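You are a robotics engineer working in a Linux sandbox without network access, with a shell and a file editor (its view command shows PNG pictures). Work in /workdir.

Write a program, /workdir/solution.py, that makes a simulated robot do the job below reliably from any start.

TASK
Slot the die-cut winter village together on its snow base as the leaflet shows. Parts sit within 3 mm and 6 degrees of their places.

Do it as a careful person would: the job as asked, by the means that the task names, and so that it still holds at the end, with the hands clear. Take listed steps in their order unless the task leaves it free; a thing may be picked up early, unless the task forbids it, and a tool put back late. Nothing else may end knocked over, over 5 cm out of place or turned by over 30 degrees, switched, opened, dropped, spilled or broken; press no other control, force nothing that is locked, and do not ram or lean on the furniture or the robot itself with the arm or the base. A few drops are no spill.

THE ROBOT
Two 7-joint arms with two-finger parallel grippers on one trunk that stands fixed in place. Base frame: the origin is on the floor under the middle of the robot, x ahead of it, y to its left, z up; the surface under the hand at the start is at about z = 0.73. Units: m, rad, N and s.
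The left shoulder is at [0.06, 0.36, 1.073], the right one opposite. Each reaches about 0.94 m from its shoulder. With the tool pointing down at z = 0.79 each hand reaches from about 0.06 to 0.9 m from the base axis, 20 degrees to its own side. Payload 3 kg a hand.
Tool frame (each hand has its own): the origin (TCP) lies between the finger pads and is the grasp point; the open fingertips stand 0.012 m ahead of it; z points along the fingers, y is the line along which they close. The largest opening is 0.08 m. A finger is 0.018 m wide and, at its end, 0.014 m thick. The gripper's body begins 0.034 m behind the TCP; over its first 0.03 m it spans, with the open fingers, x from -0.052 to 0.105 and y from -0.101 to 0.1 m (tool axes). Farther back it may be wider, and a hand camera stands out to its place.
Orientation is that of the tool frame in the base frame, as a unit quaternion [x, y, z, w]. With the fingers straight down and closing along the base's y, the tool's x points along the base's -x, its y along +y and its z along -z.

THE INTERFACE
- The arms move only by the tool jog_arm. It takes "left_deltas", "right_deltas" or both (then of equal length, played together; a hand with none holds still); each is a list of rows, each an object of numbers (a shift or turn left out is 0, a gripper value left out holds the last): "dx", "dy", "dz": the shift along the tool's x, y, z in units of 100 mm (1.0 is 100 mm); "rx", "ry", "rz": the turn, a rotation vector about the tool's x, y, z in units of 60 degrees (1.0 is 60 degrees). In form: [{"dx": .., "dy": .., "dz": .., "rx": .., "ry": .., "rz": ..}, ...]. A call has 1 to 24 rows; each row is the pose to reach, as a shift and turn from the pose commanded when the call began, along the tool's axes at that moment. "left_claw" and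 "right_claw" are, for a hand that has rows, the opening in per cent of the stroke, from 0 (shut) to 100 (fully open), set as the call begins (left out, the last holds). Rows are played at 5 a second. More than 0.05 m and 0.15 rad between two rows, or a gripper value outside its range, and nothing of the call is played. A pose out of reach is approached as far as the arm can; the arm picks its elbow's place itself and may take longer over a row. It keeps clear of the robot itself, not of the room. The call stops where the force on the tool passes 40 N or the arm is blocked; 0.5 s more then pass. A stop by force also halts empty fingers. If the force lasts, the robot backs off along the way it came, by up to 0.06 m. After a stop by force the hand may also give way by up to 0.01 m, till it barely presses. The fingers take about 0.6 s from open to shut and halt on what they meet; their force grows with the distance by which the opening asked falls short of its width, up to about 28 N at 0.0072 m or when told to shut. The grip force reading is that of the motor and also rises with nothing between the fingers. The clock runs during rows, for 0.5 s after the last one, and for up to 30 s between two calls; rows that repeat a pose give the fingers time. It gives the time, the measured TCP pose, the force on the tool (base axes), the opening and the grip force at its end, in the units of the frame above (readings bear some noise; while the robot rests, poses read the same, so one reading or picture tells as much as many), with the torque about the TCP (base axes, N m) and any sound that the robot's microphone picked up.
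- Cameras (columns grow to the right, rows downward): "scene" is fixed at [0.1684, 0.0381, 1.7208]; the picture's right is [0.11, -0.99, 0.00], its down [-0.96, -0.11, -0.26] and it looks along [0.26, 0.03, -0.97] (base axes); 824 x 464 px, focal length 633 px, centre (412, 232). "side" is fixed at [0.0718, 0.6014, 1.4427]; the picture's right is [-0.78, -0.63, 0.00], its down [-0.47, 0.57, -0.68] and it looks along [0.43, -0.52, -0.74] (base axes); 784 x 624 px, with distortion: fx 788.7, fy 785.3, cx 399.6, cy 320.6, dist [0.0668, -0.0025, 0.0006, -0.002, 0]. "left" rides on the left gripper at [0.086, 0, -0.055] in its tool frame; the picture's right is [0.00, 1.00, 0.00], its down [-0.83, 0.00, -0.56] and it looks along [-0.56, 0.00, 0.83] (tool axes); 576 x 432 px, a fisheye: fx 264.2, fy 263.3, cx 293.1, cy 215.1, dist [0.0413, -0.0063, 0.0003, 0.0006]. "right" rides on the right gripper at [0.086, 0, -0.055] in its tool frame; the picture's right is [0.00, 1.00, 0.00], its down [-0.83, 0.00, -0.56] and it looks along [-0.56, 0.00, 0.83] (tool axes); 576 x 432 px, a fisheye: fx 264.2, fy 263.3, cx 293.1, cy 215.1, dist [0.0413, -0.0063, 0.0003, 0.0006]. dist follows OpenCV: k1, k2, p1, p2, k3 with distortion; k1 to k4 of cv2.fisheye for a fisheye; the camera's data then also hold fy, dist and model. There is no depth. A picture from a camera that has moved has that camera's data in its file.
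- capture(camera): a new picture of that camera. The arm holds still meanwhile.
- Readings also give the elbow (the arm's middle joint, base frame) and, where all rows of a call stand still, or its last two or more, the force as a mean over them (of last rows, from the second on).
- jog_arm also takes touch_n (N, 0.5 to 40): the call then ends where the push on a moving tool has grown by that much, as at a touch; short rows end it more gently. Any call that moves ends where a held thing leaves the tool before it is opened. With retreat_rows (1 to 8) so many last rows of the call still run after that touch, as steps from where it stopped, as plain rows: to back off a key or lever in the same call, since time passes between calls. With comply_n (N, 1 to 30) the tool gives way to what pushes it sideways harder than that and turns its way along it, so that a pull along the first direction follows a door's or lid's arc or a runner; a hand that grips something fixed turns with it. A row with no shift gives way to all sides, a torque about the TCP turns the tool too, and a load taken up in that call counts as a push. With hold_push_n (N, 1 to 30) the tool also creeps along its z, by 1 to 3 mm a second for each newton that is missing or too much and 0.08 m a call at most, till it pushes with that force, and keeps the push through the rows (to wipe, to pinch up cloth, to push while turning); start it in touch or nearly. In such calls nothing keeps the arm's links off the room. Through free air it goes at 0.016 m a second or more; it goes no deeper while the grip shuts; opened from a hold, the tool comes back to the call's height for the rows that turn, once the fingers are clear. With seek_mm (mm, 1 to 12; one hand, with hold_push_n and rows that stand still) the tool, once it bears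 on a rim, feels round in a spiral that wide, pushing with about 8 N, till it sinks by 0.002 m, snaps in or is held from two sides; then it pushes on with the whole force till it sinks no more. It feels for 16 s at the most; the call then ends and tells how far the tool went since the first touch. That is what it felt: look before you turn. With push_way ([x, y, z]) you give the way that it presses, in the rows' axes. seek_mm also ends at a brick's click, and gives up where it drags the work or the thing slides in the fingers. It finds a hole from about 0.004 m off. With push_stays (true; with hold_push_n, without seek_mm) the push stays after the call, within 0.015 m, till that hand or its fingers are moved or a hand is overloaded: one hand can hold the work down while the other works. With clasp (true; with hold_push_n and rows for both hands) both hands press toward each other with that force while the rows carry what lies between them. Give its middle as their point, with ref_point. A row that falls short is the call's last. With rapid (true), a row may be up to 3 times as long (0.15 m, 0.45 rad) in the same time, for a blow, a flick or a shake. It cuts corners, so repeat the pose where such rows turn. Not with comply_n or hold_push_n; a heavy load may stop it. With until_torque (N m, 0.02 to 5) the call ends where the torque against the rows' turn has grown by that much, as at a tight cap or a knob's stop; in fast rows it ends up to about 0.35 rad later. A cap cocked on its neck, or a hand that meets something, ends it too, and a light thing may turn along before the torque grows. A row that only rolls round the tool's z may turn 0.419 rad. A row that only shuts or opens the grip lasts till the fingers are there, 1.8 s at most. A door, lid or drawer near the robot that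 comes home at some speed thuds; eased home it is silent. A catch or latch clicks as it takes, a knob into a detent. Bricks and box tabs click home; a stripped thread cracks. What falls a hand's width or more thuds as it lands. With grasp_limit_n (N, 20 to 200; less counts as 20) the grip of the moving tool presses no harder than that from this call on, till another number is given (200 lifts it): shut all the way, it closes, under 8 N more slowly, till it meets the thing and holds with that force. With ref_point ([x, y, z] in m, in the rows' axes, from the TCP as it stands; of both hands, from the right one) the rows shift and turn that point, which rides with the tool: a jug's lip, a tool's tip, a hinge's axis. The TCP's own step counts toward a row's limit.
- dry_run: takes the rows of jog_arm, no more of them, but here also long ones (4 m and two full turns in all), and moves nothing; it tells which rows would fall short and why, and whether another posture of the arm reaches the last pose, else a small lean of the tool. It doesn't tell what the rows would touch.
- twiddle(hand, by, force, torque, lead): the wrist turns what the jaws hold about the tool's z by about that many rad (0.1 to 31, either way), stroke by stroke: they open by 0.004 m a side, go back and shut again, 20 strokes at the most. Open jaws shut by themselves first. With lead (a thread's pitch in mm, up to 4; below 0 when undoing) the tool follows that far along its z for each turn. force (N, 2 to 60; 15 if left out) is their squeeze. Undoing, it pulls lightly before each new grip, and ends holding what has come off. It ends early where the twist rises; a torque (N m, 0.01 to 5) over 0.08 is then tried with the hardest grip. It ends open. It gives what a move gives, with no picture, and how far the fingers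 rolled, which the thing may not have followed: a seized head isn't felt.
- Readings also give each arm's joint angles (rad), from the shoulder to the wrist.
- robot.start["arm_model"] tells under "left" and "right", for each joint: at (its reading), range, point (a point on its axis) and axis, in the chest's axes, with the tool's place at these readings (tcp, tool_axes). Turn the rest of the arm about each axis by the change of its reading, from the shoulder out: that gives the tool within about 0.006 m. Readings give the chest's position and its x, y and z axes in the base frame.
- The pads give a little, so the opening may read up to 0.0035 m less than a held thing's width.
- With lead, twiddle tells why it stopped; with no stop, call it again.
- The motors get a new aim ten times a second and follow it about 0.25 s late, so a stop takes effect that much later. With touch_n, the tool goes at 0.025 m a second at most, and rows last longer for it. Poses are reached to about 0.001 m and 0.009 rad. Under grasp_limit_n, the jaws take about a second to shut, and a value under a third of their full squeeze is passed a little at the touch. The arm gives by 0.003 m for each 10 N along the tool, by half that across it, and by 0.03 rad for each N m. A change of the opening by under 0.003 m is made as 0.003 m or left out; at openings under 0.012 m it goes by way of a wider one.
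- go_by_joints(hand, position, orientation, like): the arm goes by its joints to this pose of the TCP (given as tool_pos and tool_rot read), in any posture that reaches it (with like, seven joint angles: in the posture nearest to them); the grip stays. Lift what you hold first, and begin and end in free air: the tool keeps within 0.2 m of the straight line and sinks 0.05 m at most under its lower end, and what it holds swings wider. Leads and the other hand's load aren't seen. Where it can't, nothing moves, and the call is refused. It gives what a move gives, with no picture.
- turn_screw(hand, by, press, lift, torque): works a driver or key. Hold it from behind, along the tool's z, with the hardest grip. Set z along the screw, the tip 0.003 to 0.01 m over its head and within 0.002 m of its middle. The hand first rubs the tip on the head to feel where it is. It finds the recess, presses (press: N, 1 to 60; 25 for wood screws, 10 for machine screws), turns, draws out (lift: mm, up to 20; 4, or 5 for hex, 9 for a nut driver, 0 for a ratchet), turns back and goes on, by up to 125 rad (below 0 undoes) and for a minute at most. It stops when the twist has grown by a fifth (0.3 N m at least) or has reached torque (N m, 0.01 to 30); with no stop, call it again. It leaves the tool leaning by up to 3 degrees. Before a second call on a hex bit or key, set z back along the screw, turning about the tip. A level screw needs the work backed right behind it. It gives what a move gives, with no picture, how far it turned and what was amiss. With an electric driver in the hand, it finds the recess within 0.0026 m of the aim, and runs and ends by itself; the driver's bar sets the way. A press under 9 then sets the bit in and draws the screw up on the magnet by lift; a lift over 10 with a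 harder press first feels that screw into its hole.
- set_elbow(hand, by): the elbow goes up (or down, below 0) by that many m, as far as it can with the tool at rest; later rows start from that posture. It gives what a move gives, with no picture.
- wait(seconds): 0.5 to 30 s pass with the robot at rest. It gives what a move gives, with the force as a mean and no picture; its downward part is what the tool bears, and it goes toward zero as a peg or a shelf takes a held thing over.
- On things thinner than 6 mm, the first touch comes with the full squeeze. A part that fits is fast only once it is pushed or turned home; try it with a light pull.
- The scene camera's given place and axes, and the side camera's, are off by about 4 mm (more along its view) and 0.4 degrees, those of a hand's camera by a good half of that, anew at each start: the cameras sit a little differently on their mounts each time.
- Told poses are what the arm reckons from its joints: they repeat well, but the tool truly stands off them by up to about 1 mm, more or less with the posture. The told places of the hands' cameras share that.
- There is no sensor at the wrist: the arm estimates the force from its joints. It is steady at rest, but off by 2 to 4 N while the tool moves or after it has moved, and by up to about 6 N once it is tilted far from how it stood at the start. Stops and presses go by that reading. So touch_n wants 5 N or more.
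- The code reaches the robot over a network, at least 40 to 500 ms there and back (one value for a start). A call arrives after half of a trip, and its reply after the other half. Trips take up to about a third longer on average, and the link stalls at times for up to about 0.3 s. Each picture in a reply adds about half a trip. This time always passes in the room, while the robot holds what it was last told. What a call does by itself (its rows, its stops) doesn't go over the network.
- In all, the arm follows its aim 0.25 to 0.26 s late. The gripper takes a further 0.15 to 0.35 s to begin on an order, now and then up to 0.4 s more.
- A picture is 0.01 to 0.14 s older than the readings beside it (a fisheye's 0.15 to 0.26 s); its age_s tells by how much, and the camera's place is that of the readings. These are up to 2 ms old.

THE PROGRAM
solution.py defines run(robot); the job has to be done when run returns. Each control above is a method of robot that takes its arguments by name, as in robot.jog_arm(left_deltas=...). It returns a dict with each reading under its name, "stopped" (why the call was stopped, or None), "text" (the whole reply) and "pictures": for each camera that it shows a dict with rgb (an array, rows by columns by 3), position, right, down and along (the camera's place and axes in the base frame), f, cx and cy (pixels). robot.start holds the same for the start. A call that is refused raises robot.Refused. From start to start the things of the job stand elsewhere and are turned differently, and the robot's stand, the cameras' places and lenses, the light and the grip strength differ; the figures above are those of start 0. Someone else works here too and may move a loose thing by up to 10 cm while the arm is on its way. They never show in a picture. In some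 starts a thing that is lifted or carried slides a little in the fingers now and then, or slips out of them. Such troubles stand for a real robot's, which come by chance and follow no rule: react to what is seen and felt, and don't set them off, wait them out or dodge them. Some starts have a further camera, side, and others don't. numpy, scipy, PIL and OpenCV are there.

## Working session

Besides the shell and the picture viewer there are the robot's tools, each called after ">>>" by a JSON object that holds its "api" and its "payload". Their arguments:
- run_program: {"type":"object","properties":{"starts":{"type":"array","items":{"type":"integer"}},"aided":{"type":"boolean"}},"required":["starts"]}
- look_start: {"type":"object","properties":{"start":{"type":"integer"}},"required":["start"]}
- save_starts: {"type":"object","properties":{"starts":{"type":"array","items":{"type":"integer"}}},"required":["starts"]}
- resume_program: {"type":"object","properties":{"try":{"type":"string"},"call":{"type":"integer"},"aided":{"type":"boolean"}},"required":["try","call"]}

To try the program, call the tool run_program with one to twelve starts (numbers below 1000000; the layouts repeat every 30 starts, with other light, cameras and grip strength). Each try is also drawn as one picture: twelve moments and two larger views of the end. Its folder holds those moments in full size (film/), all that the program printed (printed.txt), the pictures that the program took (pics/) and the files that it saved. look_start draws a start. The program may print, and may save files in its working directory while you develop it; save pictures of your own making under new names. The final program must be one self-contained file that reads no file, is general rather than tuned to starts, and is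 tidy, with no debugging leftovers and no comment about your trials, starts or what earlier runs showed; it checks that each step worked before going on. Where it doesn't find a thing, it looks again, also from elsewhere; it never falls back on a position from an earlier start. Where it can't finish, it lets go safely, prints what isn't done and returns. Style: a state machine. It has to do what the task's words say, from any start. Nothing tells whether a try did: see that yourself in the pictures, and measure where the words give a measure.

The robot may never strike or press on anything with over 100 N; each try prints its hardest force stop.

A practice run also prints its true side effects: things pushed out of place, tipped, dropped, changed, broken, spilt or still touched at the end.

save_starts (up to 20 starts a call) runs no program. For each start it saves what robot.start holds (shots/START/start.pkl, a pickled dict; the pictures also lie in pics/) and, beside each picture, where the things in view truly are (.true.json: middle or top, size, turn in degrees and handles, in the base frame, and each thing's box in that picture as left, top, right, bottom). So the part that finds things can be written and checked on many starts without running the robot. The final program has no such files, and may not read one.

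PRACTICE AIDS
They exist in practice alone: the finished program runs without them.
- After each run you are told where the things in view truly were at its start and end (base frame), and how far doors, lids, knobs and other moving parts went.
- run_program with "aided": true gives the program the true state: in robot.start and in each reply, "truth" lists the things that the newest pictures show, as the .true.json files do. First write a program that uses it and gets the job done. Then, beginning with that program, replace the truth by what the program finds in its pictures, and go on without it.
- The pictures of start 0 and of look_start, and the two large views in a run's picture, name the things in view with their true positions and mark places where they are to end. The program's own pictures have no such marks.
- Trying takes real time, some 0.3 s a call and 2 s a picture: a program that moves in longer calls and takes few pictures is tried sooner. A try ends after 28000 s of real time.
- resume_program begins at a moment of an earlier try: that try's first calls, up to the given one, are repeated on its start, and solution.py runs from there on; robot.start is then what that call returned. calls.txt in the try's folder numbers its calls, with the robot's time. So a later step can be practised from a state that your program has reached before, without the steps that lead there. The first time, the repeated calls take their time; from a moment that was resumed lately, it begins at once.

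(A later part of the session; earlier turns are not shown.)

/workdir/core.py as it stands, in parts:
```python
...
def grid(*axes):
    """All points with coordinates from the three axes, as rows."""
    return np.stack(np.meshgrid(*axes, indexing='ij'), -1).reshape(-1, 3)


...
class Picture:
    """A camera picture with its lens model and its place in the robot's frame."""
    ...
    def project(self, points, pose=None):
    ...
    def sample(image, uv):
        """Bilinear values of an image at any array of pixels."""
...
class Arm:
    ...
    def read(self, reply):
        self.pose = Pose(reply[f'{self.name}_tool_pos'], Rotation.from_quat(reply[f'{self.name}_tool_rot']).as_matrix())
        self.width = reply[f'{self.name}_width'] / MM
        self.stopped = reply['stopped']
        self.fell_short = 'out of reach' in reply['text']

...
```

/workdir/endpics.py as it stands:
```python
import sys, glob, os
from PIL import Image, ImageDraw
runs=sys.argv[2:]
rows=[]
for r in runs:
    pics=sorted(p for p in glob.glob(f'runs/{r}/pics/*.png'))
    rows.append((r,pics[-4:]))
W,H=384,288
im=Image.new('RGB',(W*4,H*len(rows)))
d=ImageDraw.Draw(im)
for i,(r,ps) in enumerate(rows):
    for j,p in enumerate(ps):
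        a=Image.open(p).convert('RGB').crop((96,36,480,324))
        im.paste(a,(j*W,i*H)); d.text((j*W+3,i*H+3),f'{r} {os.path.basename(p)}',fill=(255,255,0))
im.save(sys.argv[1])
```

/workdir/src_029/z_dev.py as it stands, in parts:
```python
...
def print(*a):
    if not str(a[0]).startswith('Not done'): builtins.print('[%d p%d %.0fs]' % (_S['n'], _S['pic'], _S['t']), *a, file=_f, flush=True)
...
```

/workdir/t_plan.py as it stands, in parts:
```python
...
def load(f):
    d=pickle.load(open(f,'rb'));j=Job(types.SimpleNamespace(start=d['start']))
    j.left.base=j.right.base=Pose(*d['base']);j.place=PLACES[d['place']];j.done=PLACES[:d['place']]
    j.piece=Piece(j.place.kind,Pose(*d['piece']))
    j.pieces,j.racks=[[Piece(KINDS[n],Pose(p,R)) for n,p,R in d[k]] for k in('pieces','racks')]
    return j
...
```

View /tmp/end_c.png

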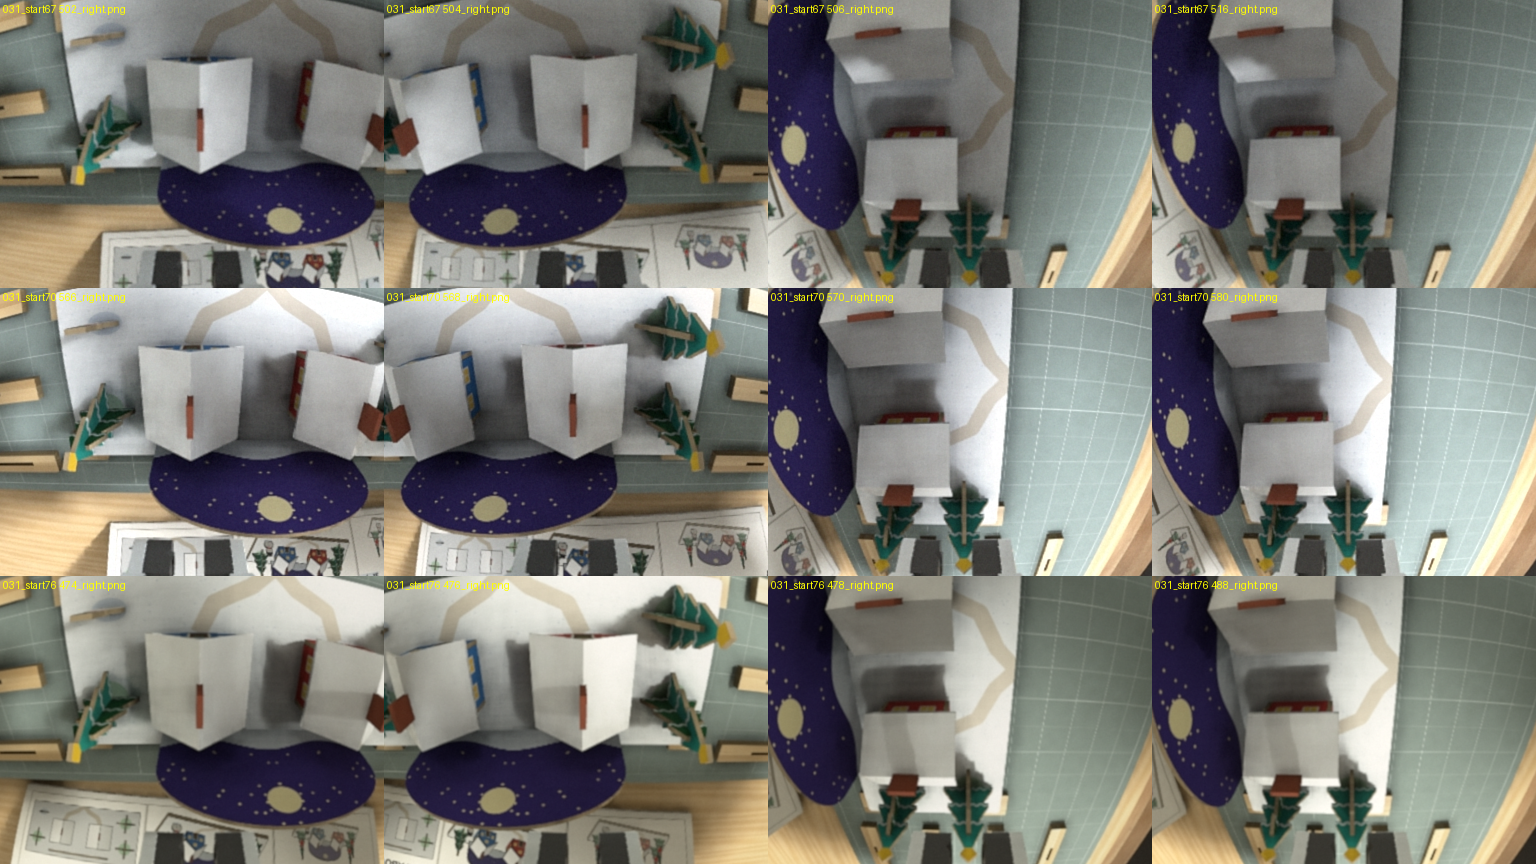

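View /tmp/end_d.png

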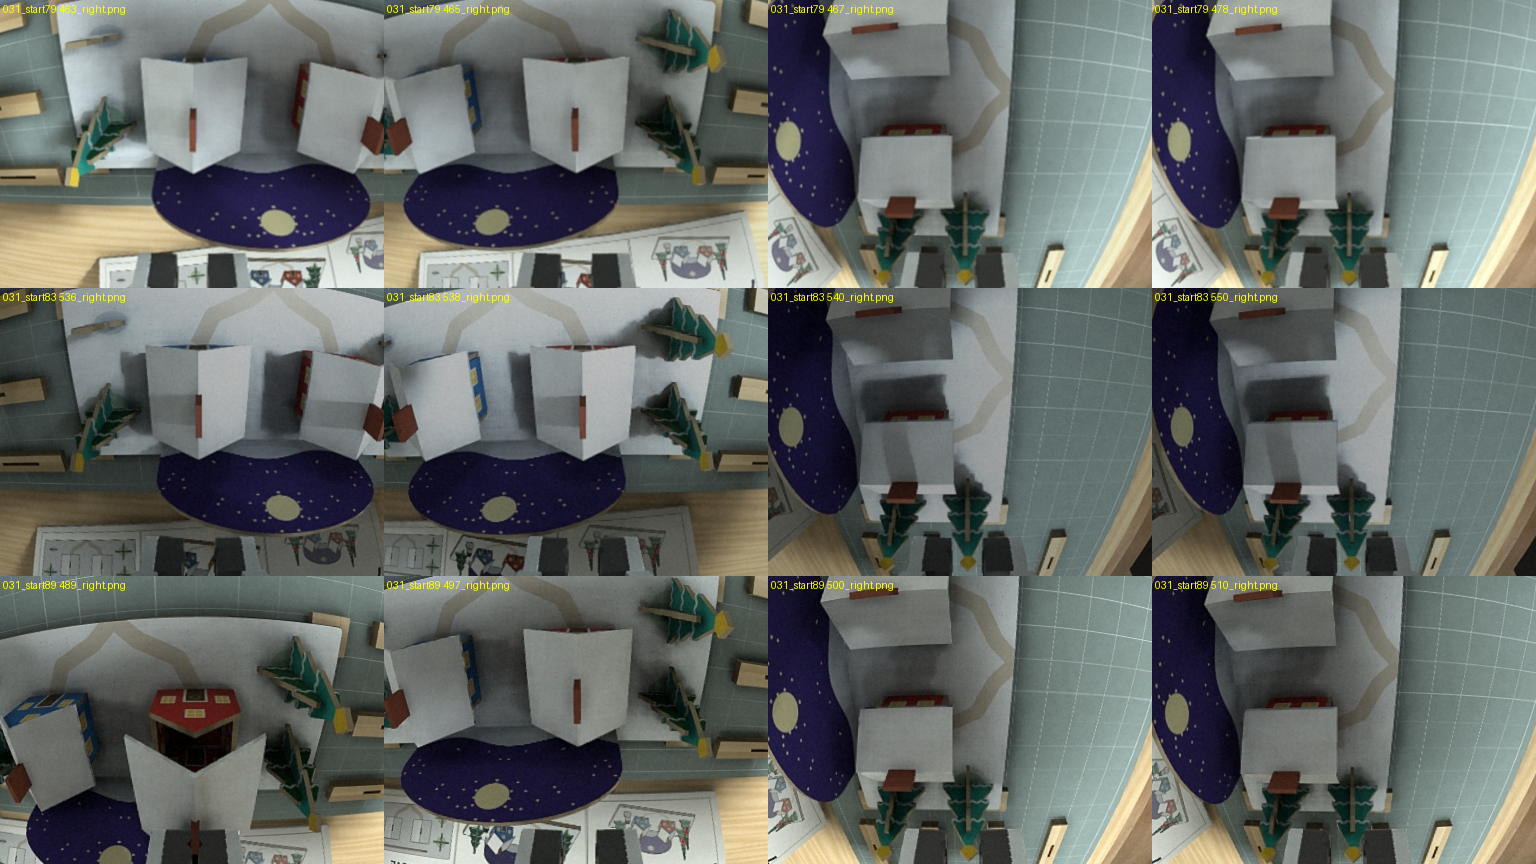

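>>> {"api": "run_program", "payload": {"starts": [66,71,77,78,81,87]}}

```text
start 66: the program ran to its end; ended at 796 s after 456 calls; force stops 0; side effects: none; picture: runs/032_start66/film.png
truly, at the start (base frame, m): night sky backdrop middle [0.61, 0.317, 0.798], turned -90.0 degrees; red cottage side middle [0.4, 0.36, 0.768], turned -90.0 degrees; red cottage gable middle [0.47, 0.274, 0.78], turned -90.0 degrees; red cottage side middle [0.4, -0.272, 0.768], turned -90.0 degrees; red cottage gable middle [0.61, -0.25, 0.78], turned -90.0 degrees; blue cottage side middle [0.4, 0.274, 0.768], turned -90.0 degrees; blue cottage gable middle [0.54, 0.36, 0.78], turned -90.0 degrees; blue cottage side middle [0.4, -0.142, 0.768], turned -90.0 degrees; blue cottage gable middle [0.47, -0.164, 0.78], turned -90.0 degrees; green forked fir half middle [0.47, 0.36, 0.78], turned -90.0 degrees; teal starred fir half middle [0.54, 0.274, 0.786], turned -90.0 degrees; green forked fir half middle [0.54, -0.164, 0.78], turned -90.0 degrees; teal starred fir half middle [0.61, -0.164, 0.786], turned -90.0 degrees; green forked fir half middle [0.47, -0.25, 0.78], turned -90.0 degrees; teal starred fir half middle [0.54, -0.25, 0.786], turned -90.0 degrees; board snowman middle [0.4, -0.207, 0.776], turned -90.0 degrees
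truly, at the end (base frame, m): night sky backdrop middle [0.588, 0.054, 0.8], turned -90.0 degrees; red cottage side middle [0.54, 0.125, 0.77], turned 0.0 degrees; red cottage gable middle [0.562, 0.103, 0.782], turned -90.0 degrees; red cottage side middle [0.539, 0.08, 0.77], turned -180.0 degrees; red cottage gable middle [0.517, 0.103, 0.782], turned -90.0 degrees; blue cottage side middle [0.539, 0.029, 0.77], turned 0.0 degrees; blue cottage gable middle [0.517, 0.007, 0.782], turned -90.0 degrees; blue cottage side middle [0.539, -0.016, 0.77], turned -180.0 degrees; blue cottage gable middle [0.562, 0.007, 0.782], turned -90.0 degrees; green forked fir half middle [0.562, 0.167, 0.782], turned -90.0 degrees; teal starred fir half middle [0.562, 0.167, 0.797], turned 0.0 degrees; green forked fir half middle [0.562, -0.057, 0.782], turned -90.0 degrees; teal starred fir half middle [0.562, -0.057, 0.797], turned 180.0 degrees; green forked fir half middle [0.502, 0.163, 0.782], turned -90.0 degrees; teal starred fir half middle [0.502, 0.163, 0.797], turned -180.0 degrees; board snowman middle [0.498, -0.052, 0.778], turned -90.0 degrees

start 71: the program ran to its end; ended at 1030 s after 513 calls; force stops 0; side effects: none; picture: runs/032_start71/film.png
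truly, at the start (base frame, m): night sky backdrop middle [0.61, 0.267, 0.798], turned -90.0 degrees; red cottage side middle [0.4, 0.31, 0.768], turned -90.0 degrees; red cottage gable middle [0.47, 0.224, 0.78], turned -90.0 degrees; red cottage side middle [0.4, -0.322, 0.768], turned -90.0 degrees; red cottage gable middle [0.61, -0.3, 0.78], turned -90.0 degrees; blue cottage side middle [0.4, 0.224, 0.768], turned -90.0 degrees; blue cottage gable middle [0.54, 0.31, 0.78], turned -90.0 degrees; blue cottage side middle [0.4, -0.192, 0.768], turned -90.0 degrees; blue cottage gable middle [0.47, -0.214, 0.78], turned -90.0 degrees; green forked fir half middle [0.47, 0.31, 0.78], turned -90.0 degrees; teal starred fir half middle [0.54, 0.224, 0.786], turned -90.0 degrees; green forked fir half middle [0.54, -0.214, 0.78], turned -90.0 degrees; teal starred fir half middle [0.61, -0.214, 0.786], turned -90.0 degrees; green forked fir half middle [0.47, -0.3, 0.78], turned -90.0 degrees; teal starred fir half middle [0.54, -0.3, 0.786], turned -90.0 degrees; board snowman middle [0.4, -0.257, 0.776], turned -90.0 degrees
truly, at the end (base frame, m): night sky backdrop middle [0.588, 0.005, 0.8], turned -90.0 degrees; red cottage side middle [0.539, 0.075, 0.77], turned 0.0 degrees; red cottage gable middle [0.561, 0.053, 0.782], turned -90.0 degrees; red cottage side middle [0.539, 0.03, 0.77], turned -180.0 degrees; red cottage gable middle [0.516, 0.053, 0.782], turned -90.0 degrees; blue cottage side middle [0.539, -0.021, 0.77], turned 0.0 degrees; blue cottage gable middle [0.516, -0.043, 0.782], turned -90.0 degrees; blue cottage side middle [0.539, -0.065, 0.77], turned 180.0 degrees; blue cottage gable middle [0.561, -0.043, 0.782], turned -90.0 degrees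; green forked fir half middle [0.561, 0.117, 0.782], turned -90.0 degrees; teal starred fir half middle [0.561, 0.118, 0.797], turned 0.0 degrees; green forked fir half middle [0.561, -0.107, 0.782], turned -90.0 degrees; teal starred fir half middle [0.561, -0.107, 0.797], turned -180.0 degrees; green forked fir half middle [0.501, 0.113, 0.782], turned -90.0 degrees; teal starred fir half middle [0.501, 0.113, 0.797], turned -180.0 degrees; board snowman middle [0.497, -0.101, 0.778], turned -90.0 degrees
CARRY: stopped in row 6 (left hand): the held thing left the tool; the commanded pose is now the measured one
HAND_OVER: stopped (left hand): the held thing left the tool; the commanded pose is now the measured one

start 77: the program ran to its end; ended at 1176 s after 499 calls; force stops 0; side effects: none; picture: runs/032_start77/film.png
truly, at the start (base frame, m): night sky backdrop middle [0.66, 0.217, 0.798], turned -90.0 degrees; red cottage side middle [0.45, 0.26, 0.768], turned -90.0 degrees; red cottage gable middle [0.52, 0.174, 0.78], turned -90.0 degrees; red cottage side middle [0.45, -0.372, 0.768], turned -90.0 degrees; red cottage gable middle [0.66, -0.35, 0.78], turned -90.0 degrees; blue cottage side middle [0.45, 0.174, 0.768], turned -90.0 degrees; blue cottage gable middle [0.59, 0.26, 0.78], turned -90.0 degrees; blue cottage side middle [0.45, -0.242, 0.768], turned -90.0 degrees; blue cottage gable middle [0.52, -0.264, 0.78], turned -90.0 degrees; green forked fir half middle [0.52, 0.26, 0.78], turned -90.0 degrees; teal starred fir half middle [0.59, 0.174, 0.786], turned -90.0 degrees; green forked fir half middle [0.59, -0.264, 0.78], turned -90.0 degrees; teal starred fir half middle [0.66, -0.264, 0.786], turned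 -90.0 degrees; green forked fir half middle [0.52, -0.35, 0.78], turned -90.0 degrees; teal starred fir half middle [0.59, -0.35, 0.786], turned -90.0 degrees; board snowman middle [0.45, -0.307, 0.776], turned -90.0 degrees
truly, at the end (base frame, m): night sky backdrop middle [0.638, -0.045, 0.8], turned 90.0 degrees; red cottage side middle [0.588, 0.026, 0.77], turned 0.0 degrees; red cottage gable middle [0.611, 0.003, 0.782], turned -90.0 degrees; red cottage side middle [0.588, -0.019, 0.77], turned -180.0 degrees; red cottage gable middle [0.566, 0.003, 0.782], turned -90.0 degrees; blue cottage side middle [0.588, -0.07, 0.77], turned 0.0 degrees; blue cottage gable middle [0.566, -0.093, 0.782], turned -90.0 degrees; blue cottage side middle [0.589, -0.115, 0.77], turned -180.0 degrees; blue cottage gable middle [0.611, -0.093, 0.782], turned -90.0 degrees; green forked fir half middle [0.61, 0.067, 0.782], turned -90.0 degrees; teal starred fir half middle [0.61, 0.067, 0.797], turned 0.0 degrees; green forked fir half middle [0.611, -0.157, 0.782], turned -90.0 degrees; teal starred fir half middle [0.611, -0.157, 0.797], turned -180.0 degrees; green forked fir half middle [0.551, 0.064, 0.782], turned -90.0 degrees; teal starred fir half middle [0.551, 0.064, 0.797], turned 180.0 degrees; board snowman middle [0.547, -0.151, 0.778], turned -90.0 degrees
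INSERT: stopped in row 4 (left hand): the held thing left the tool; the commanded pose is now the measured one
PICK_UP: stopped (right hand): the held thing left the tool; the commanded pose is now the measured one

start 78: the program ran to its end; ended at 786 s after 445 calls; force stops 0; side effects: none; picture: runs/032_start78/film.png
truly, at the start (base frame, m): night sky backdrop middle [0.56, 0.217, 0.798], turned -90.0 degrees; red cottage side middle [0.35, 0.26, 0.768], turned -90.0 degrees; red cottage gable middle [0.42, 0.174, 0.78], turned -90.0 degrees; red cottage side middle [0.35, -0.372, 0.768], turned -90.0 degrees; red cottage gable middle [0.56, -0.35, 0.78], turned -90.0 degrees; blue cottage side middle [0.35, 0.174, 0.768], turned -90.0 degrees; blue cottage gable middle [0.49, 0.26, 0.78], turned -90.0 degrees; blue cottage side middle [0.35, -0.242, 0.768], turned -90.0 degrees; blue cottage gable middle [0.42, -0.264, 0.78], turned -90.0 degrees; green forked fir half middle [0.42, 0.26, 0.78], turned -90.0 degrees; teal starred fir half middle [0.49, 0.174, 0.786], turned -90.0 degrees; green forked fir half middle [0.49, -0.264, 0.78], turned -90.0 degrees; teal starred fir half middle [0.56, -0.264, 0.786], turned -90.0 degrees; green forked fir half middle [0.42, -0.35, 0.78], turned -90.0 degrees; teal starred fir half middle [0.49, -0.35, 0.786], turned -90.0 degrees; board snowman middle [0.35, -0.307, 0.776], turned -90.0 degrees
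truly, at the end (base frame, m): night sky backdrop middle [0.538, -0.045, 0.8], turned -90.0 degrees; red cottage side middle [0.49, 0.026, 0.77], turned 0.0 degrees; red cottage gable middle [0.512, 0.004, 0.782], turned -90.0 degrees; red cottage side middle [0.49, -0.019, 0.77], turned -180.0 degrees; red cottage gable middle [0.467, 0.004, 0.782], turned -90.0 degrees; blue cottage side middle [0.49, -0.07, 0.77], turned 0.0 degrees; blue cottage gable middle [0.467, -0.092, 0.782], turned -90.0 degrees; blue cottage side middle [0.489, -0.115, 0.77], turned -180.0 degrees; blue cottage gable middle [0.512, -0.092, 0.782], turned -90.0 degrees; green forked fir half middle [0.511, 0.068, 0.782], turned -90.0 degrees; teal starred fir half middle [0.511, 0.068, 0.797], turned 0.0 degrees; green forked fir half middle [0.511, -0.157, 0.782], turned -90.0 degrees; teal starred fir half middle [0.511, -0.157, 0.797], turned -178.0 degrees; green forked fir half middle [0.451, 0.063, 0.782], turned -90.0 degrees; teal starred fir half middle [0.451, 0.063, 0.797], turned -180.0 degrees; board snowman middle [0.448, -0.15, 0.778], turned -90.0 degrees

start 81: the program ran to its end; ended at 804 s after 433 calls; force stops 0; side effects: none; picture: runs/032_start81/film.png
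truly, at the start (base frame, m): night sky backdrop middle [0.61, 0.217, 0.798], turned -90.0 degrees; red cottage side middle [0.4, 0.26, 0.768], turned -90.0 degrees; red cottage gable middle [0.47, 0.174, 0.78], turned -90.0 degrees; red cottage side middle [0.4, -0.372, 0.768], turned -90.0 degrees; red cottage gable middle [0.61, -0.35, 0.78], turned -90.0 degrees; blue cottage side middle [0.4, 0.174, 0.768], turned -90.0 degrees; blue cottage gable middle [0.54, 0.26, 0.78], turned -90.0 degrees; blue cottage side middle [0.4, -0.242, 0.768], turned -90.0 degrees; blue cottage gable middle [0.47, -0.264, 0.78], turned -90.0 degrees; green forked fir half middle [0.47, 0.26, 0.78], turned -90.0 degrees; teal starred fir half middle [0.54, 0.174, 0.786], turned -90.0 degrees; green forked fir half middle [0.54, -0.264, 0.78], turned -90.0 degrees; teal starred fir half middle [0.61, -0.264, 0.786], turned -90.0 degrees; green forked fir half middle [0.47, -0.35, 0.78], turned -90.0 degrees; teal starred fir half middle [0.54, -0.35, 0.786], turned -90.0 degrees; board snowman middle [0.4, -0.307, 0.776], turned -90.0 degrees
truly, at the end (base frame, m): night sky backdrop middle [0.588, -0.045, 0.8], turned -90.0 degrees; red cottage side middle [0.539, 0.026, 0.77], turned 0.0 degrees; red cottage gable middle [0.561, 0.004, 0.782], turned -90.0 degrees; red cottage side middle [0.539, -0.019, 0.77], turned -180.0 degrees; red cottage gable middle [0.517, 0.003, 0.782], turned -90.0 degrees; blue cottage side middle [0.539, -0.07, 0.77], turned 0.0 degrees; blue cottage gable middle [0.517, -0.092, 0.782], turned -90.0 degrees; blue cottage side middle [0.539, -0.115, 0.77], turned -180.0 degrees; blue cottage gable middle [0.562, -0.092, 0.782], turned -90.0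 degrees; green forked fir half middle [0.561, 0.068, 0.782], turned -90.0 degrees; teal starred fir half middle [0.561, 0.068, 0.797], turned 0.0 degrees; green forked fir half middle [0.561, -0.156, 0.782], turned -90.0 degrees; teal starred fir half middle [0.561, -0.156, 0.797], turned 180.0 degrees; green forked fir half middle [0.501, 0.064, 0.782], turned -91.0 degrees; teal starred fir half middle [0.501, 0.064, 0.797], turned -180.0 degrees; board snowman middle [0.497, -0.151, 0.778], turned -90.0 degrees

start 87: the program ran to its end; ended at 940 s after 460 calls; force stops 0; side effects: none; picture: runs/032_start87/film.png
truly, at the start (base frame, m): night sky backdrop middle [0.66, 0.367, 0.798], turned -90.0 degrees; red cottage side middle [0.45, 0.41, 0.768], turned -90.0 degrees; red cottage gable middle [0.52, 0.324, 0.78], turned -90.0 degrees; red cottage side middle [0.45, -0.222, 0.768], turned -90.0 degrees; red cottage gable middle [0.66, -0.2, 0.78], turned -90.0 degrees; blue cottage side middle [0.45, 0.324, 0.768], turned -90.0 degrees; blue cottage gable middle [0.59, 0.41, 0.78], turned -90.0 degrees; blue cottage side middle [0.45, -0.092, 0.768], turned -90.0 degrees; blue cottage gable middle [0.52, -0.114, 0.78], turned -90.0 degrees; green forked fir half middle [0.52, 0.41, 0.78], turned -90.0 degrees; teal starred fir half middle [0.59, 0.324, 0.786], turned -90.0 degrees; green forked fir half middle [0.59, -0.114, 0.78], turned -90.0 degrees; teal starred fir half middle [0.66, -0.114, 0.786], turned -90.0 degrees; green forked fir half middle [0.52, -0.2, 0.78], turned -90.0 degrees; teal starred fir half middle [0.59, -0.2, 0.786], turned -90.0 degrees; board snowman middle [0.45, -0.157, 0.776], turned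 -90.0 degrees
truly, at the end (base frame, m): night sky backdrop middle [0.638, 0.105, 0.8], turned -90.0 degrees; red cottage side middle [0.589, 0.176, 0.77], turned 0.0 degrees; red cottage gable middle [0.612, 0.154, 0.782], turned -90.0 degrees; red cottage side middle [0.589, 0.131, 0.77], turned -180.0 degrees; red cottage gable middle [0.567, 0.153, 0.782], turned -90.0 degrees; blue cottage side middle [0.589, 0.08, 0.77], turned 0.0 degrees; blue cottage gable middle [0.567, 0.058, 0.782], turned -90.0 degrees; blue cottage side middle [0.589, 0.035, 0.77], turned 180.0 degrees; blue cottage gable middle [0.611, 0.057, 0.782], turned -90.0 degrees; green forked fir half middle [0.611, 0.218, 0.782], turned -90.0 degrees; teal starred fir half middle [0.611, 0.218, 0.797], turned 1.0 degrees; green forked fir half middle [0.611, -0.007, 0.782], turned -90.0 degrees; teal starred fir half middle [0.611, -0.007, 0.797], turned -180.0 degrees; green forked fir half middle [0.552, 0.213, 0.782], turned -90.0 degrees; teal starred fir half middle [0.551, 0.213, 0.797], turned -180.0 degrees; board snowman middle [0.547, -0.001, 0.778], turned -90.0 degrees
```

```bash
cd /workdir && cmp core.py solution.py && python endpics.py /tmp/end_e.png 032_start66 032_start71 032_start77; python endpics.py /tmp/end_f.png 032_start78 032_start81 032_start87
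```

```text
(no output)
```

View /tmp/end_e.png

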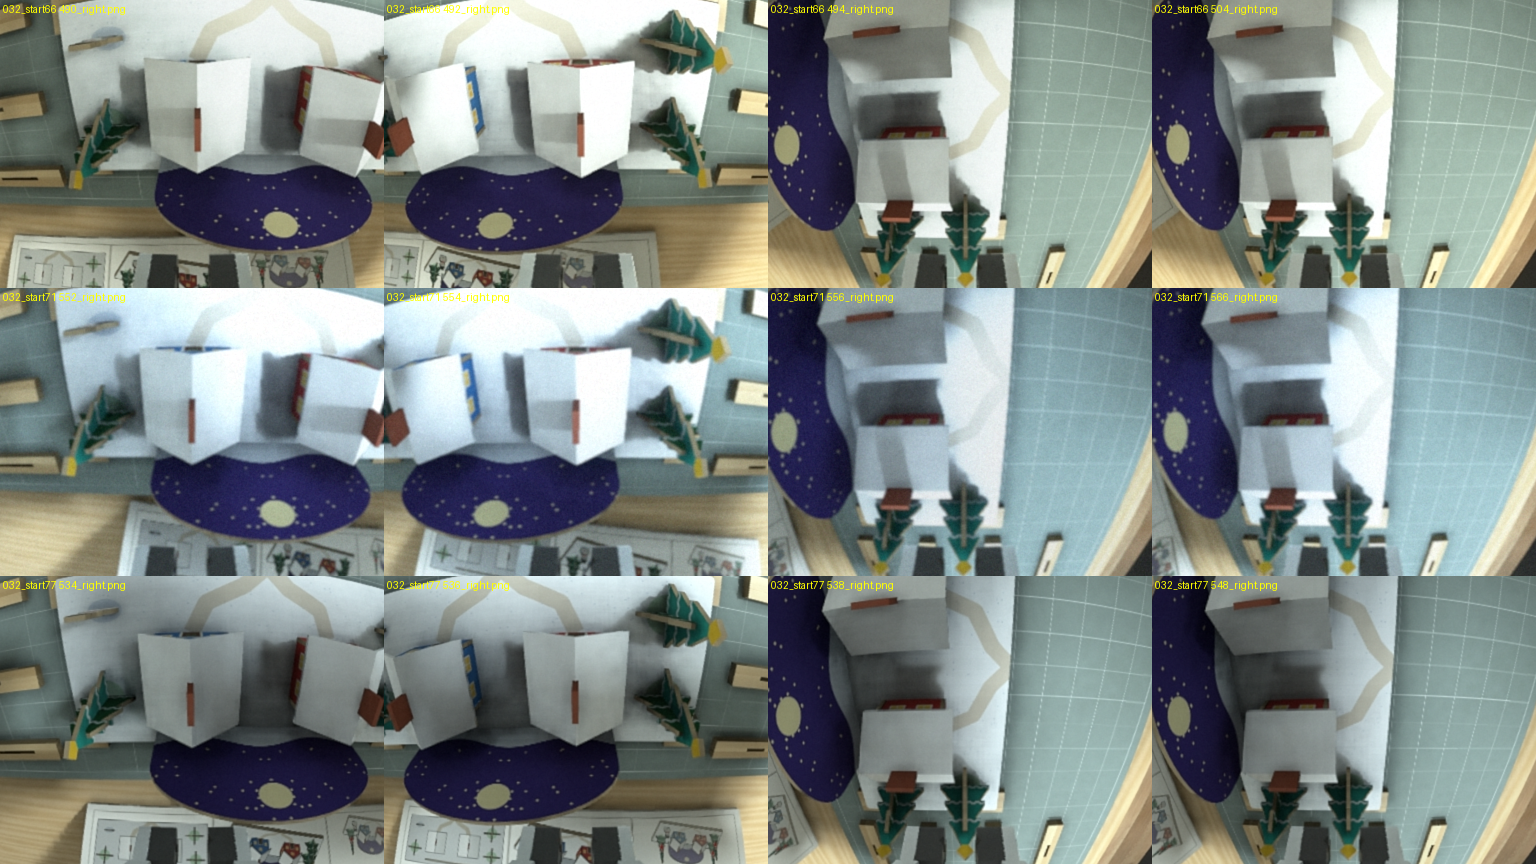

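View /tmp/end_f.png

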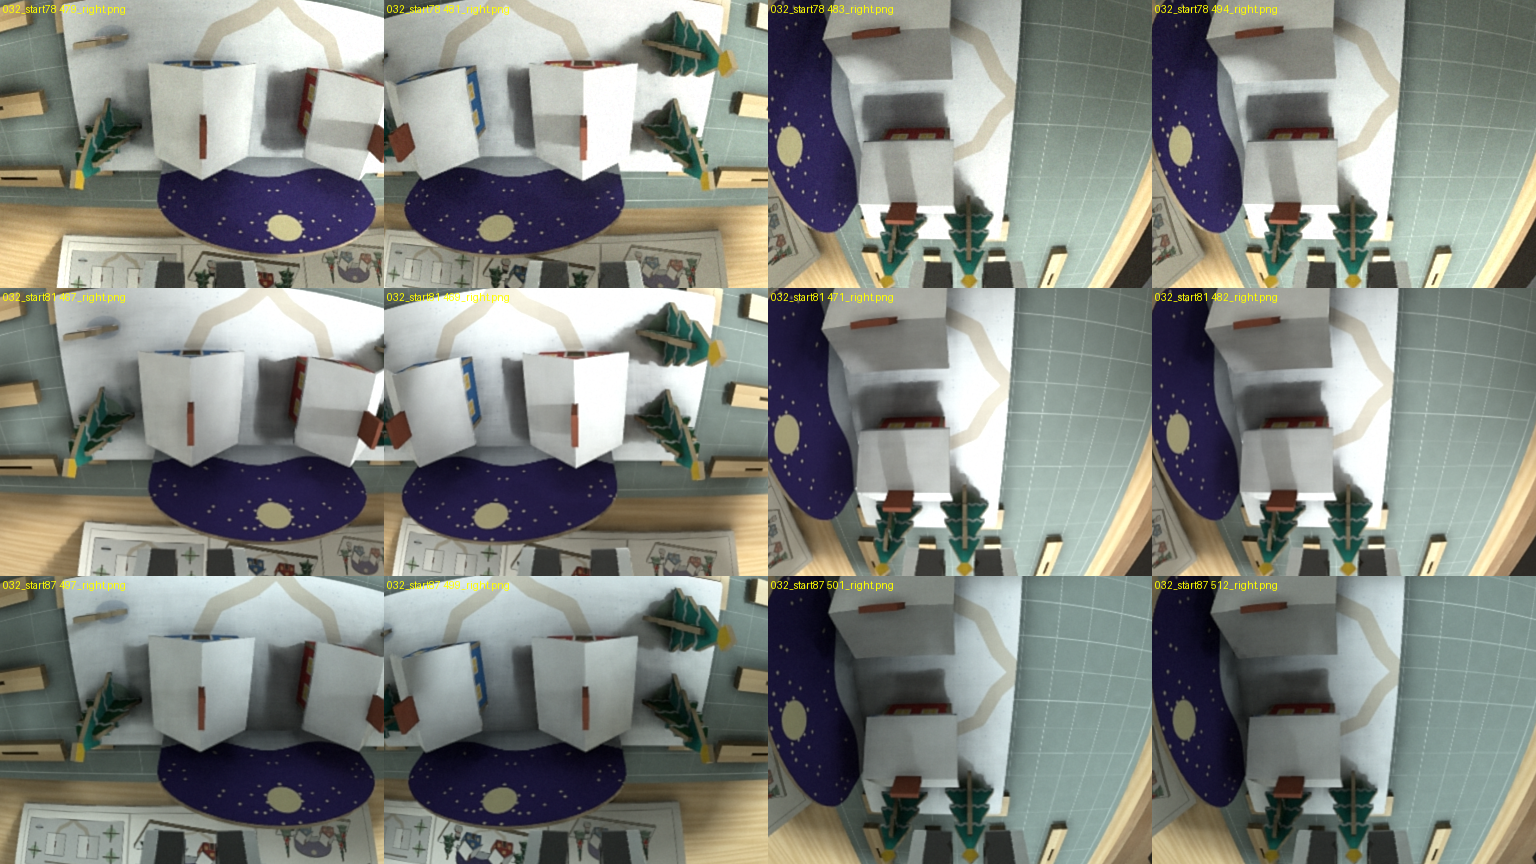

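```bash
cd /workdir && cat src/c_picture.py | sed -n 1,70p; cat runs/032_start78/pics/494_right.json; echo; cat shots/0/pics/*scene*.true.json 2>/dev/null | python -c "
import sys,json
d=json.load(sys.stdin); print([t.get('name') for t in (d if isinstance(d,list) else d.get('things',d))])" 2>&1 | cut -c1-600
```

```text
# ---------------------------------------------------------------- pictures

def opponent(rgb):
    """Brightness and two colour axes in which a colour cast or a shadow is only an offset."""
    r, g, b = np.moveaxis(np.log(np.asarray(rgb, np.float32) + 25), -1, 0)
    return np.stack([(r + g + b) / 3, r - g, b - (r + g) / 2], -1)


class Picture:
    """A camera picture with its lens model and its place in the robot's frame."""

    def __init__(self, data, mount=Pose()):
        axes = np.array([data['right'], data['down'], data['along']], float).T
        u, _, vt = np.linalg.svd(axes)
        self.told = Pose(data['position'], u @ vt)
        self.pose = self.told @ mount
        self.focal = np.array([data['f'], data.get('fy', data['f'])])
        self.centre = np.array([data['cx'], data['cy']])
        self.dist = np.array(data.get('dist', np.zeros(5)), float)
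        self.fisheye = data.get('model') == 'fisheye'
        self.rgb = np.asarray(data['rgb'], np.float32)
        self.colour = opponent(self.rgb)
        self.smooth = cv2.GaussianBlur(self.colour, (0, 0), 1.2)

    def project(self, points, pose=None):
        pose = pose or self.pose
        x, y, z = np.moveaxis((np.asarray(points) - pose.p) @ pose.R, -1, 0)
        k = self.dist
        if self.fisheye:
            r = np.hypot(x, y) + 1e-9
            t = np.minimum(np.arctan2(r, z), 1.5)
            t2 = t * t
            gain = t * (1 + t2 * (k[0] + t2 * (k[1] + t2 * (k[2] + t2 * k[3])))) / r
            a, b = x * gain, y * gain
        else:
            x, y = x / np.maximum(z, 1e-3), y / np.maximum(z, 1e-3)
            r2 = np.minimum(x * x + y * y, 1.5)
            gain = 1 + r2 * (k[0] + r2 * (k[1] + r2 * k[4]))
            a = x * gain + 2 * k[2] * x * y + k[3] * (r2 + 2 * x * x)
            b = y * gain + 2 * k[3] * x * y + k[2] * (r2 + 2 * y * y)
        return np.stack([a, b], -1) * self.focal + self.centre

    def shows(self, uv):
        """Whether pixels lie inside the frame and the lens's image circle."""
        rows, columns = self.rgb.shape[:2]
        inside = (uv[..., 0] > 2) & (uv[..., 0] < columns - 3) & (uv[..., 1] > 2) & (uv[..., 1] < rows - 3)
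        if self.fisheye:
            inside &= np.linalg.norm((uv - self.centre) / self.focal, axis=-1) < 1.08
        return inside

    @staticmethod
    def sample(image, uv):
        """Bilinear values of an image at any array of pixels."""
        flat = np.asarray(uv, np.float32).reshape(-1, 2)
        count = len(flat)
        padded = np.zeros((-(-count // 512) * 512, 2), np.float32)
        padded[:count] = flat
        values = cv2.remap(image, padded.reshape(-1, 512, 2), None, cv2.INTER_LINEAR, borderMode=cv2.BORDER_REPLICATE)
        return values.reshape(len(padded), -1)[:count].reshape(uv.shape[:-1] + image.shape[2:])

    def plan_view(self, origin, xs, ys, blur=0.0):
        """The colours on a level grid about a pose, as an array [x, y, channel], and where they are seen."""
        uv = self.project(origin(grid(xs, ys, [0.0]))).reshape(len(xs), len(ys), 2)
        image = cv2.GaussianBlur(self.colour, (0, 0), blur) if blur else self.colour
        return self.sample(image, uv), self.shows(uv)
{"position": [0.4531, -0.0951, 0.9377], "right": [-1.0, 0.0027, -0.0038], "down": [0.0001, 0.8258, 0.5639], "along": [0.0046, 0.5639, -0.8258], "f": 264.2, "cx": 293.1, "cy": 215.1, "fy": 263.3, "dist": [0.0413, -0.0063, 0.0003, 0.0006], "model": "fisheye", "age_s": 0.207}
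['night sky backdrop', 'red cottage side', 'red cottage gable', 'red cottage side', 'red cottage gable', 'blue cottage side', 'blue cottage gable', 'blue cottage side', 'blue cottage gable', 'green forked fir half', 'teal starred fir half', 'green forked fir half', 'teal starred fir half', 'green forked fir half', 'teal starred fir half', 'board snowman']
```

```bash
cd /workdir && cat > roofcheck.py <<'E'
import sys, glob, json, numpy as np, cv2
from core import Picture, grid
BASES={(.485,-.045):(18,25),(.485,.005):(1,4,9,13,20),(.485,.055):(0,12,14),(.485,.105):(5,),(.535,-.095):(16,),(.535,-.045):(21,24),(.535,.005):(3,11,15,26),(.535,.055):(6,8),(.535,.105):(23,),(.585,-.045):(10,17),(.585,.005):(2,22),(.585,.055):(28,),(.585,.105):(27,),(.635,-.095):(7,),(.635,.005):(19,),(.635,.055):(29,)}
B={l:k for k,v in BASES.items() for l in v}
TOP=.758
def load(p):
    d=json.load(open(p[:-3]+'json')); d['rgb']=cv2.imread(p)[...,::-1]; return Picture(d)
def patch(pic,xs,ys,zs):
    P=grid(xs,ys,zs); return pic.sample(pic.colour,pic.project(P)).reshape(len(xs),-1,3)
def middle(xs,prof):
    lo,hi=np.percentile(prof,5),np.percentile(prof,97)
    on=np.flatnonzero(prof>(lo+hi)/2); return (xs[on[0]]+xs[on[-1]])/2,(xs[on[-1]]-xs[on[0]])
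tiles=[]
for r in sorted(glob.glob('runs/03[0-9]_start*')):
    s=int(r.split('start')[1]); bx,by=B[s%30]
    p=sorted(glob.glob(r+'/pics/*.png'))[-1]; pic=load(p); far=1 if 'right' in p else -1
    xs=bx+.004+np.arange(-.02,.02,.0001)
    # far cottage: the windows of its inner wall, then its chimney's face; near cottage: its chimney's top
    wall=patch(pic,xs,[by+far*.024],TOP+np.arange(.006,.022,.0005))
    yellow=-wall[...,2] if far<0 else -wall[...,1]
    rows=np.argsort(yellow.std(0))[-12:]
    w,ww=middle(xs,yellow[:,rows].mean(1))
    c=patch(pic,xs,[by+far*.0465],TOP+np.arange(.060,.068,.0005))[...,1]; a,aw=middle(xs,c.mean(1))
    c=patch(pic,xs,by-far*.048+np.arange(-.005,.005,.0003),[TOP+.0715])[...,1]
    rows=np.argsort(c.max(0)-c.min(0))[-6:]; b,bw=middle(xs,c[:,rows].mean(1))
    print(f'{s}: windows {1e3*(w-bx-.004):+.1f} (w {ww*1e3:.0f})  far roof {1e3*(a-w):+.1f} (w {aw*1e3:.0f})  near roof {1e3*(b-w):+.1f} (w {bw*1e3:.0f})')
E
OMP_NUM_THREADS=1 python roofcheck.py
```

```text
60: windows +1.5 (w 37)  far roof -3.6 (w 14)  near roof -4.7 (w 18)
61: windows -0.6 (w 39)  far roof +3.1 (w 17)  near roof +0.4 (w 18)
62: windows +0.7 (w 38)  far roof -4.3 (w 15)  near roof -3.6 (w 19)
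63: windows +0.0 (w 30)  far roof +0.0 (w 16)  near roof -2.7 (w 19)
64: windows -0.6 (w 39)  far roof +1.6 (w 15)  near roof +2.1 (w 19)
65: windows +1.7 (w 36)  far roof -3.3 (w 15)  near roof -4.3 (w 18)
67: windows -1.1 (w 38)  far roof +0.5 (w 16)  near roof +0.8 (w 19)
70: windows -0.1 (w 40)  far roof +4.1 (w 16)  near roof +3.7 (w 19)
76: windows -1.2 (w 38)  far roof +1.4 (w 15)  near roof +0.6 (w 19)
79: windows -0.7 (w 39)  far roof +2.0 (w 15)  near roof +1.2 (w 19)
83: windows +0.7 (w 32)  far roof -0.6 (w 16)  near roof -3.0 (w 19)
89: windows -1.1 (w 38)  far roof +2.7 (w 16)  near roof +2.3 (w 20)
66: windows -0.2 (w 40)  far roof +3.3 (w 16)  near roof -0.8 (w 19)
71: windows -0.4 (w 39)  far roof +2.7 (w 14)  near roof +2.6 (w 20)
77: windows -0.9 (w 38)  far roof +1.5 (w 16)  near roof +1.6 (w 19)
78: windows +0.5 (w 31)  far roof +0.1 (w 15)  near roof +0.1 (w 20)
81: windows -2.2 (w 36)  far roof +4.0 (w 14)  near roof +4.3 (w 20)
87: windows +1.4 (w 37)  far roof -3.3 (w 15)  near roof -2.8 (w 19)
```

```bash
cd /workdir && cat > roofview.py <<'E'
import sys, glob, numpy as np, cv2
exec(open('roofcheck.py').read().split('tiles=[]')[0])
cols=[]
for s in (60,62,70,81,83,78):
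    r=glob.glob(f'runs/03?_start{s}')[0]; bx,by=B[s%30]
    p=sorted(glob.glob(r+'/pics/*.png'))[-1]; pic=load(p); far=1 if 'right' in p else -1
    xs=bx+.004+np.arange(-.032,.032,.00025)
    def rgb(ys,zs):
        P=grid(xs,ys,zs); return pic.sample(pic.rgb,pic.project(P)).reshape(len(xs),-1,3).swapaxes(0,1)
    parts=[rgb([by+far*.0465],TOP+np.arange(.08,.05,-.00025)), rgb([by+far*.024],TOP+np.arange(.035,-.005,-.00025)), rgb(by-far*.048+np.arange(-.012,.012,.00025),[TOP+.0715])]
    im=np.concatenate(parts).astype(np.uint8).copy(); im[::4,128]=(0,255,0)
    cv2.putText(im,str(s),(3,14),0,.5,(255,255,0),1); cols.append(im)
cv2.imwrite('/tmp/roofview.png',np.concatenate(cols,1)[...,::-1])
E
OMP_NUM_THREADS=1 python roofview.py
```

```text
(no output)
```

View /tmp/roofview.png

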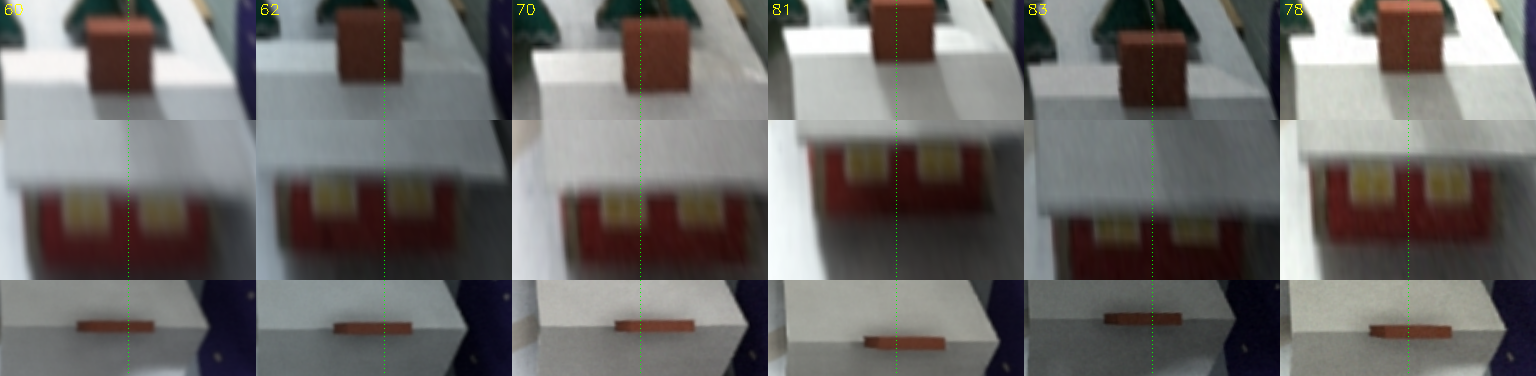

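```bash
cd /workdir && cat > roofcheck2.py <<'E'
import sys, glob, numpy as np, cv2
exec(open('roofcheck.py').read().split('tiles=[]')[0])
for r in sorted(glob.glob('runs/03[0-9]_start*')):
    s=int(r.split('start')[1]); bx,by=B[s%30]
    p=sorted(glob.glob(r+'/pics/*.png'))[-1]; pic=load(p); far=1 if 'right' in p else -1
    xs=bx+.004+np.arange(-.024,.024,.0001)
    def rgb(ys,zs): return pic.sample(pic.rgb,pic.project(grid(xs,ys,zs))).reshape(len(xs),-1,3)
    wall=np.log(rgb([by+far*.024],TOP+np.arange(-.004,.032,.0005))+25)
    yellow=wall[...,1]-wall[...,2]
    rows=np.argsort(yellow.max(0))[-8:]; prof=yellow[:,rows].mean(1)
    on=np.flatnonzero(prof>(prof.max()+prof[200:280].min())/2); w,ww=(xs[on[0]]+xs[on[-1]])/2,xs[on[-1]]-xs[on[0]]
    def brick(c):
        c=np.log(c+25); c=c[...,0]-c[...,1]; rows=np.argsort(c[160:320].mean(0))[-6:]; prof=c[:,rows].mean(1)
        on=np.flatnonzero(prof>(prof.max()+np.median(prof[:60]))/2); return (xs[on[0]]+xs[on[-1]])/2,xs[on[-1]]-xs[on[0]]
    a,aw=brick(rgb([by+far*.0465],TOP+np.arange(.056,.070,.0005)))
    b,bw=brick(rgb(by-far*.048+np.arange(-.006,.006,.0003),[TOP+.0715]))
    print(f'{s}: panes {ww*1e3:.0f} wide; far roof {1e3*(a-w):+.1f} mm (chimney {aw*1e3:.0f});  near roof {1e3*(b-w):+.1f} mm (chimney {bw*1e3:.0f})')
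E
OMP_NUM_THREADS=1 python roofcheck2.py
```

```text
60: panes 28 wide; far roof -1.0 mm (chimney 15);  near roof -2.0 mm (chimney 18)
61: panes 29 wide; far roof -0.5 mm (chimney 16);  near roof -3.2 mm (chimney 18)
62: panes 27 wide; far roof -0.6 mm (chimney 15);  near roof +0.3 mm (chimney 19)
63: panes 48 wide; far roof +0.1 mm (chimney 16);  near roof -2.6 mm (chimney 19)
64: panes 28 wide; far roof -1.9 mm (chimney 16);  near roof -1.2 mm (chimney 19)
65: panes 27 wide; far roof -0.2 mm (chimney 16);  near roof -1.1 mm (chimney 18)
67: panes 29 wide; far roof -2.4 mm (chimney 17);  near roof -2.0 mm (chimney 19)
70: panes 28 wide; far roof -1.5 mm (chimney 16);  near roof -1.8 mm (chimney 19)
76: panes 28 wide; far roof -1.0 mm (chimney 16);  near roof -1.7 mm (chimney 19)
79: panes 28 wide; far roof -1.5 mm (chimney 16);  near roof -2.1 mm (chimney 19)
83: panes 28 wide; far roof -0.7 mm (chimney 17);  near roof -3.0 mm (chimney 19)
89: panes 29 wide; far roof -0.4 mm (chimney 16);  near roof -0.7 mm (chimney 20)
66: panes 28 wide; far roof -0.2 mm (chimney 16);  near roof -4.1 mm (chimney 19)
71: panes 28 wide; far roof -1.2 mm (chimney 14);  near roof -1.1 mm (chimney 20)
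77: panes 27 wide; far roof -1.6 mm (chimney 16);  near roof -1.4 mm (chimney 19)
78: panes 27 wide; far roof +0.2 mm (chimney 15);  near roof +0.4 mm (chimney 20)
81: panes 26 wide; far roof -0.0 mm (chimney 14);  near roof +0.6 mm (chimney 20)
87: panes 27 wide; far roof -0.2 mm (chimney 15);  near roof +0.4 mm (chimney 19)
```

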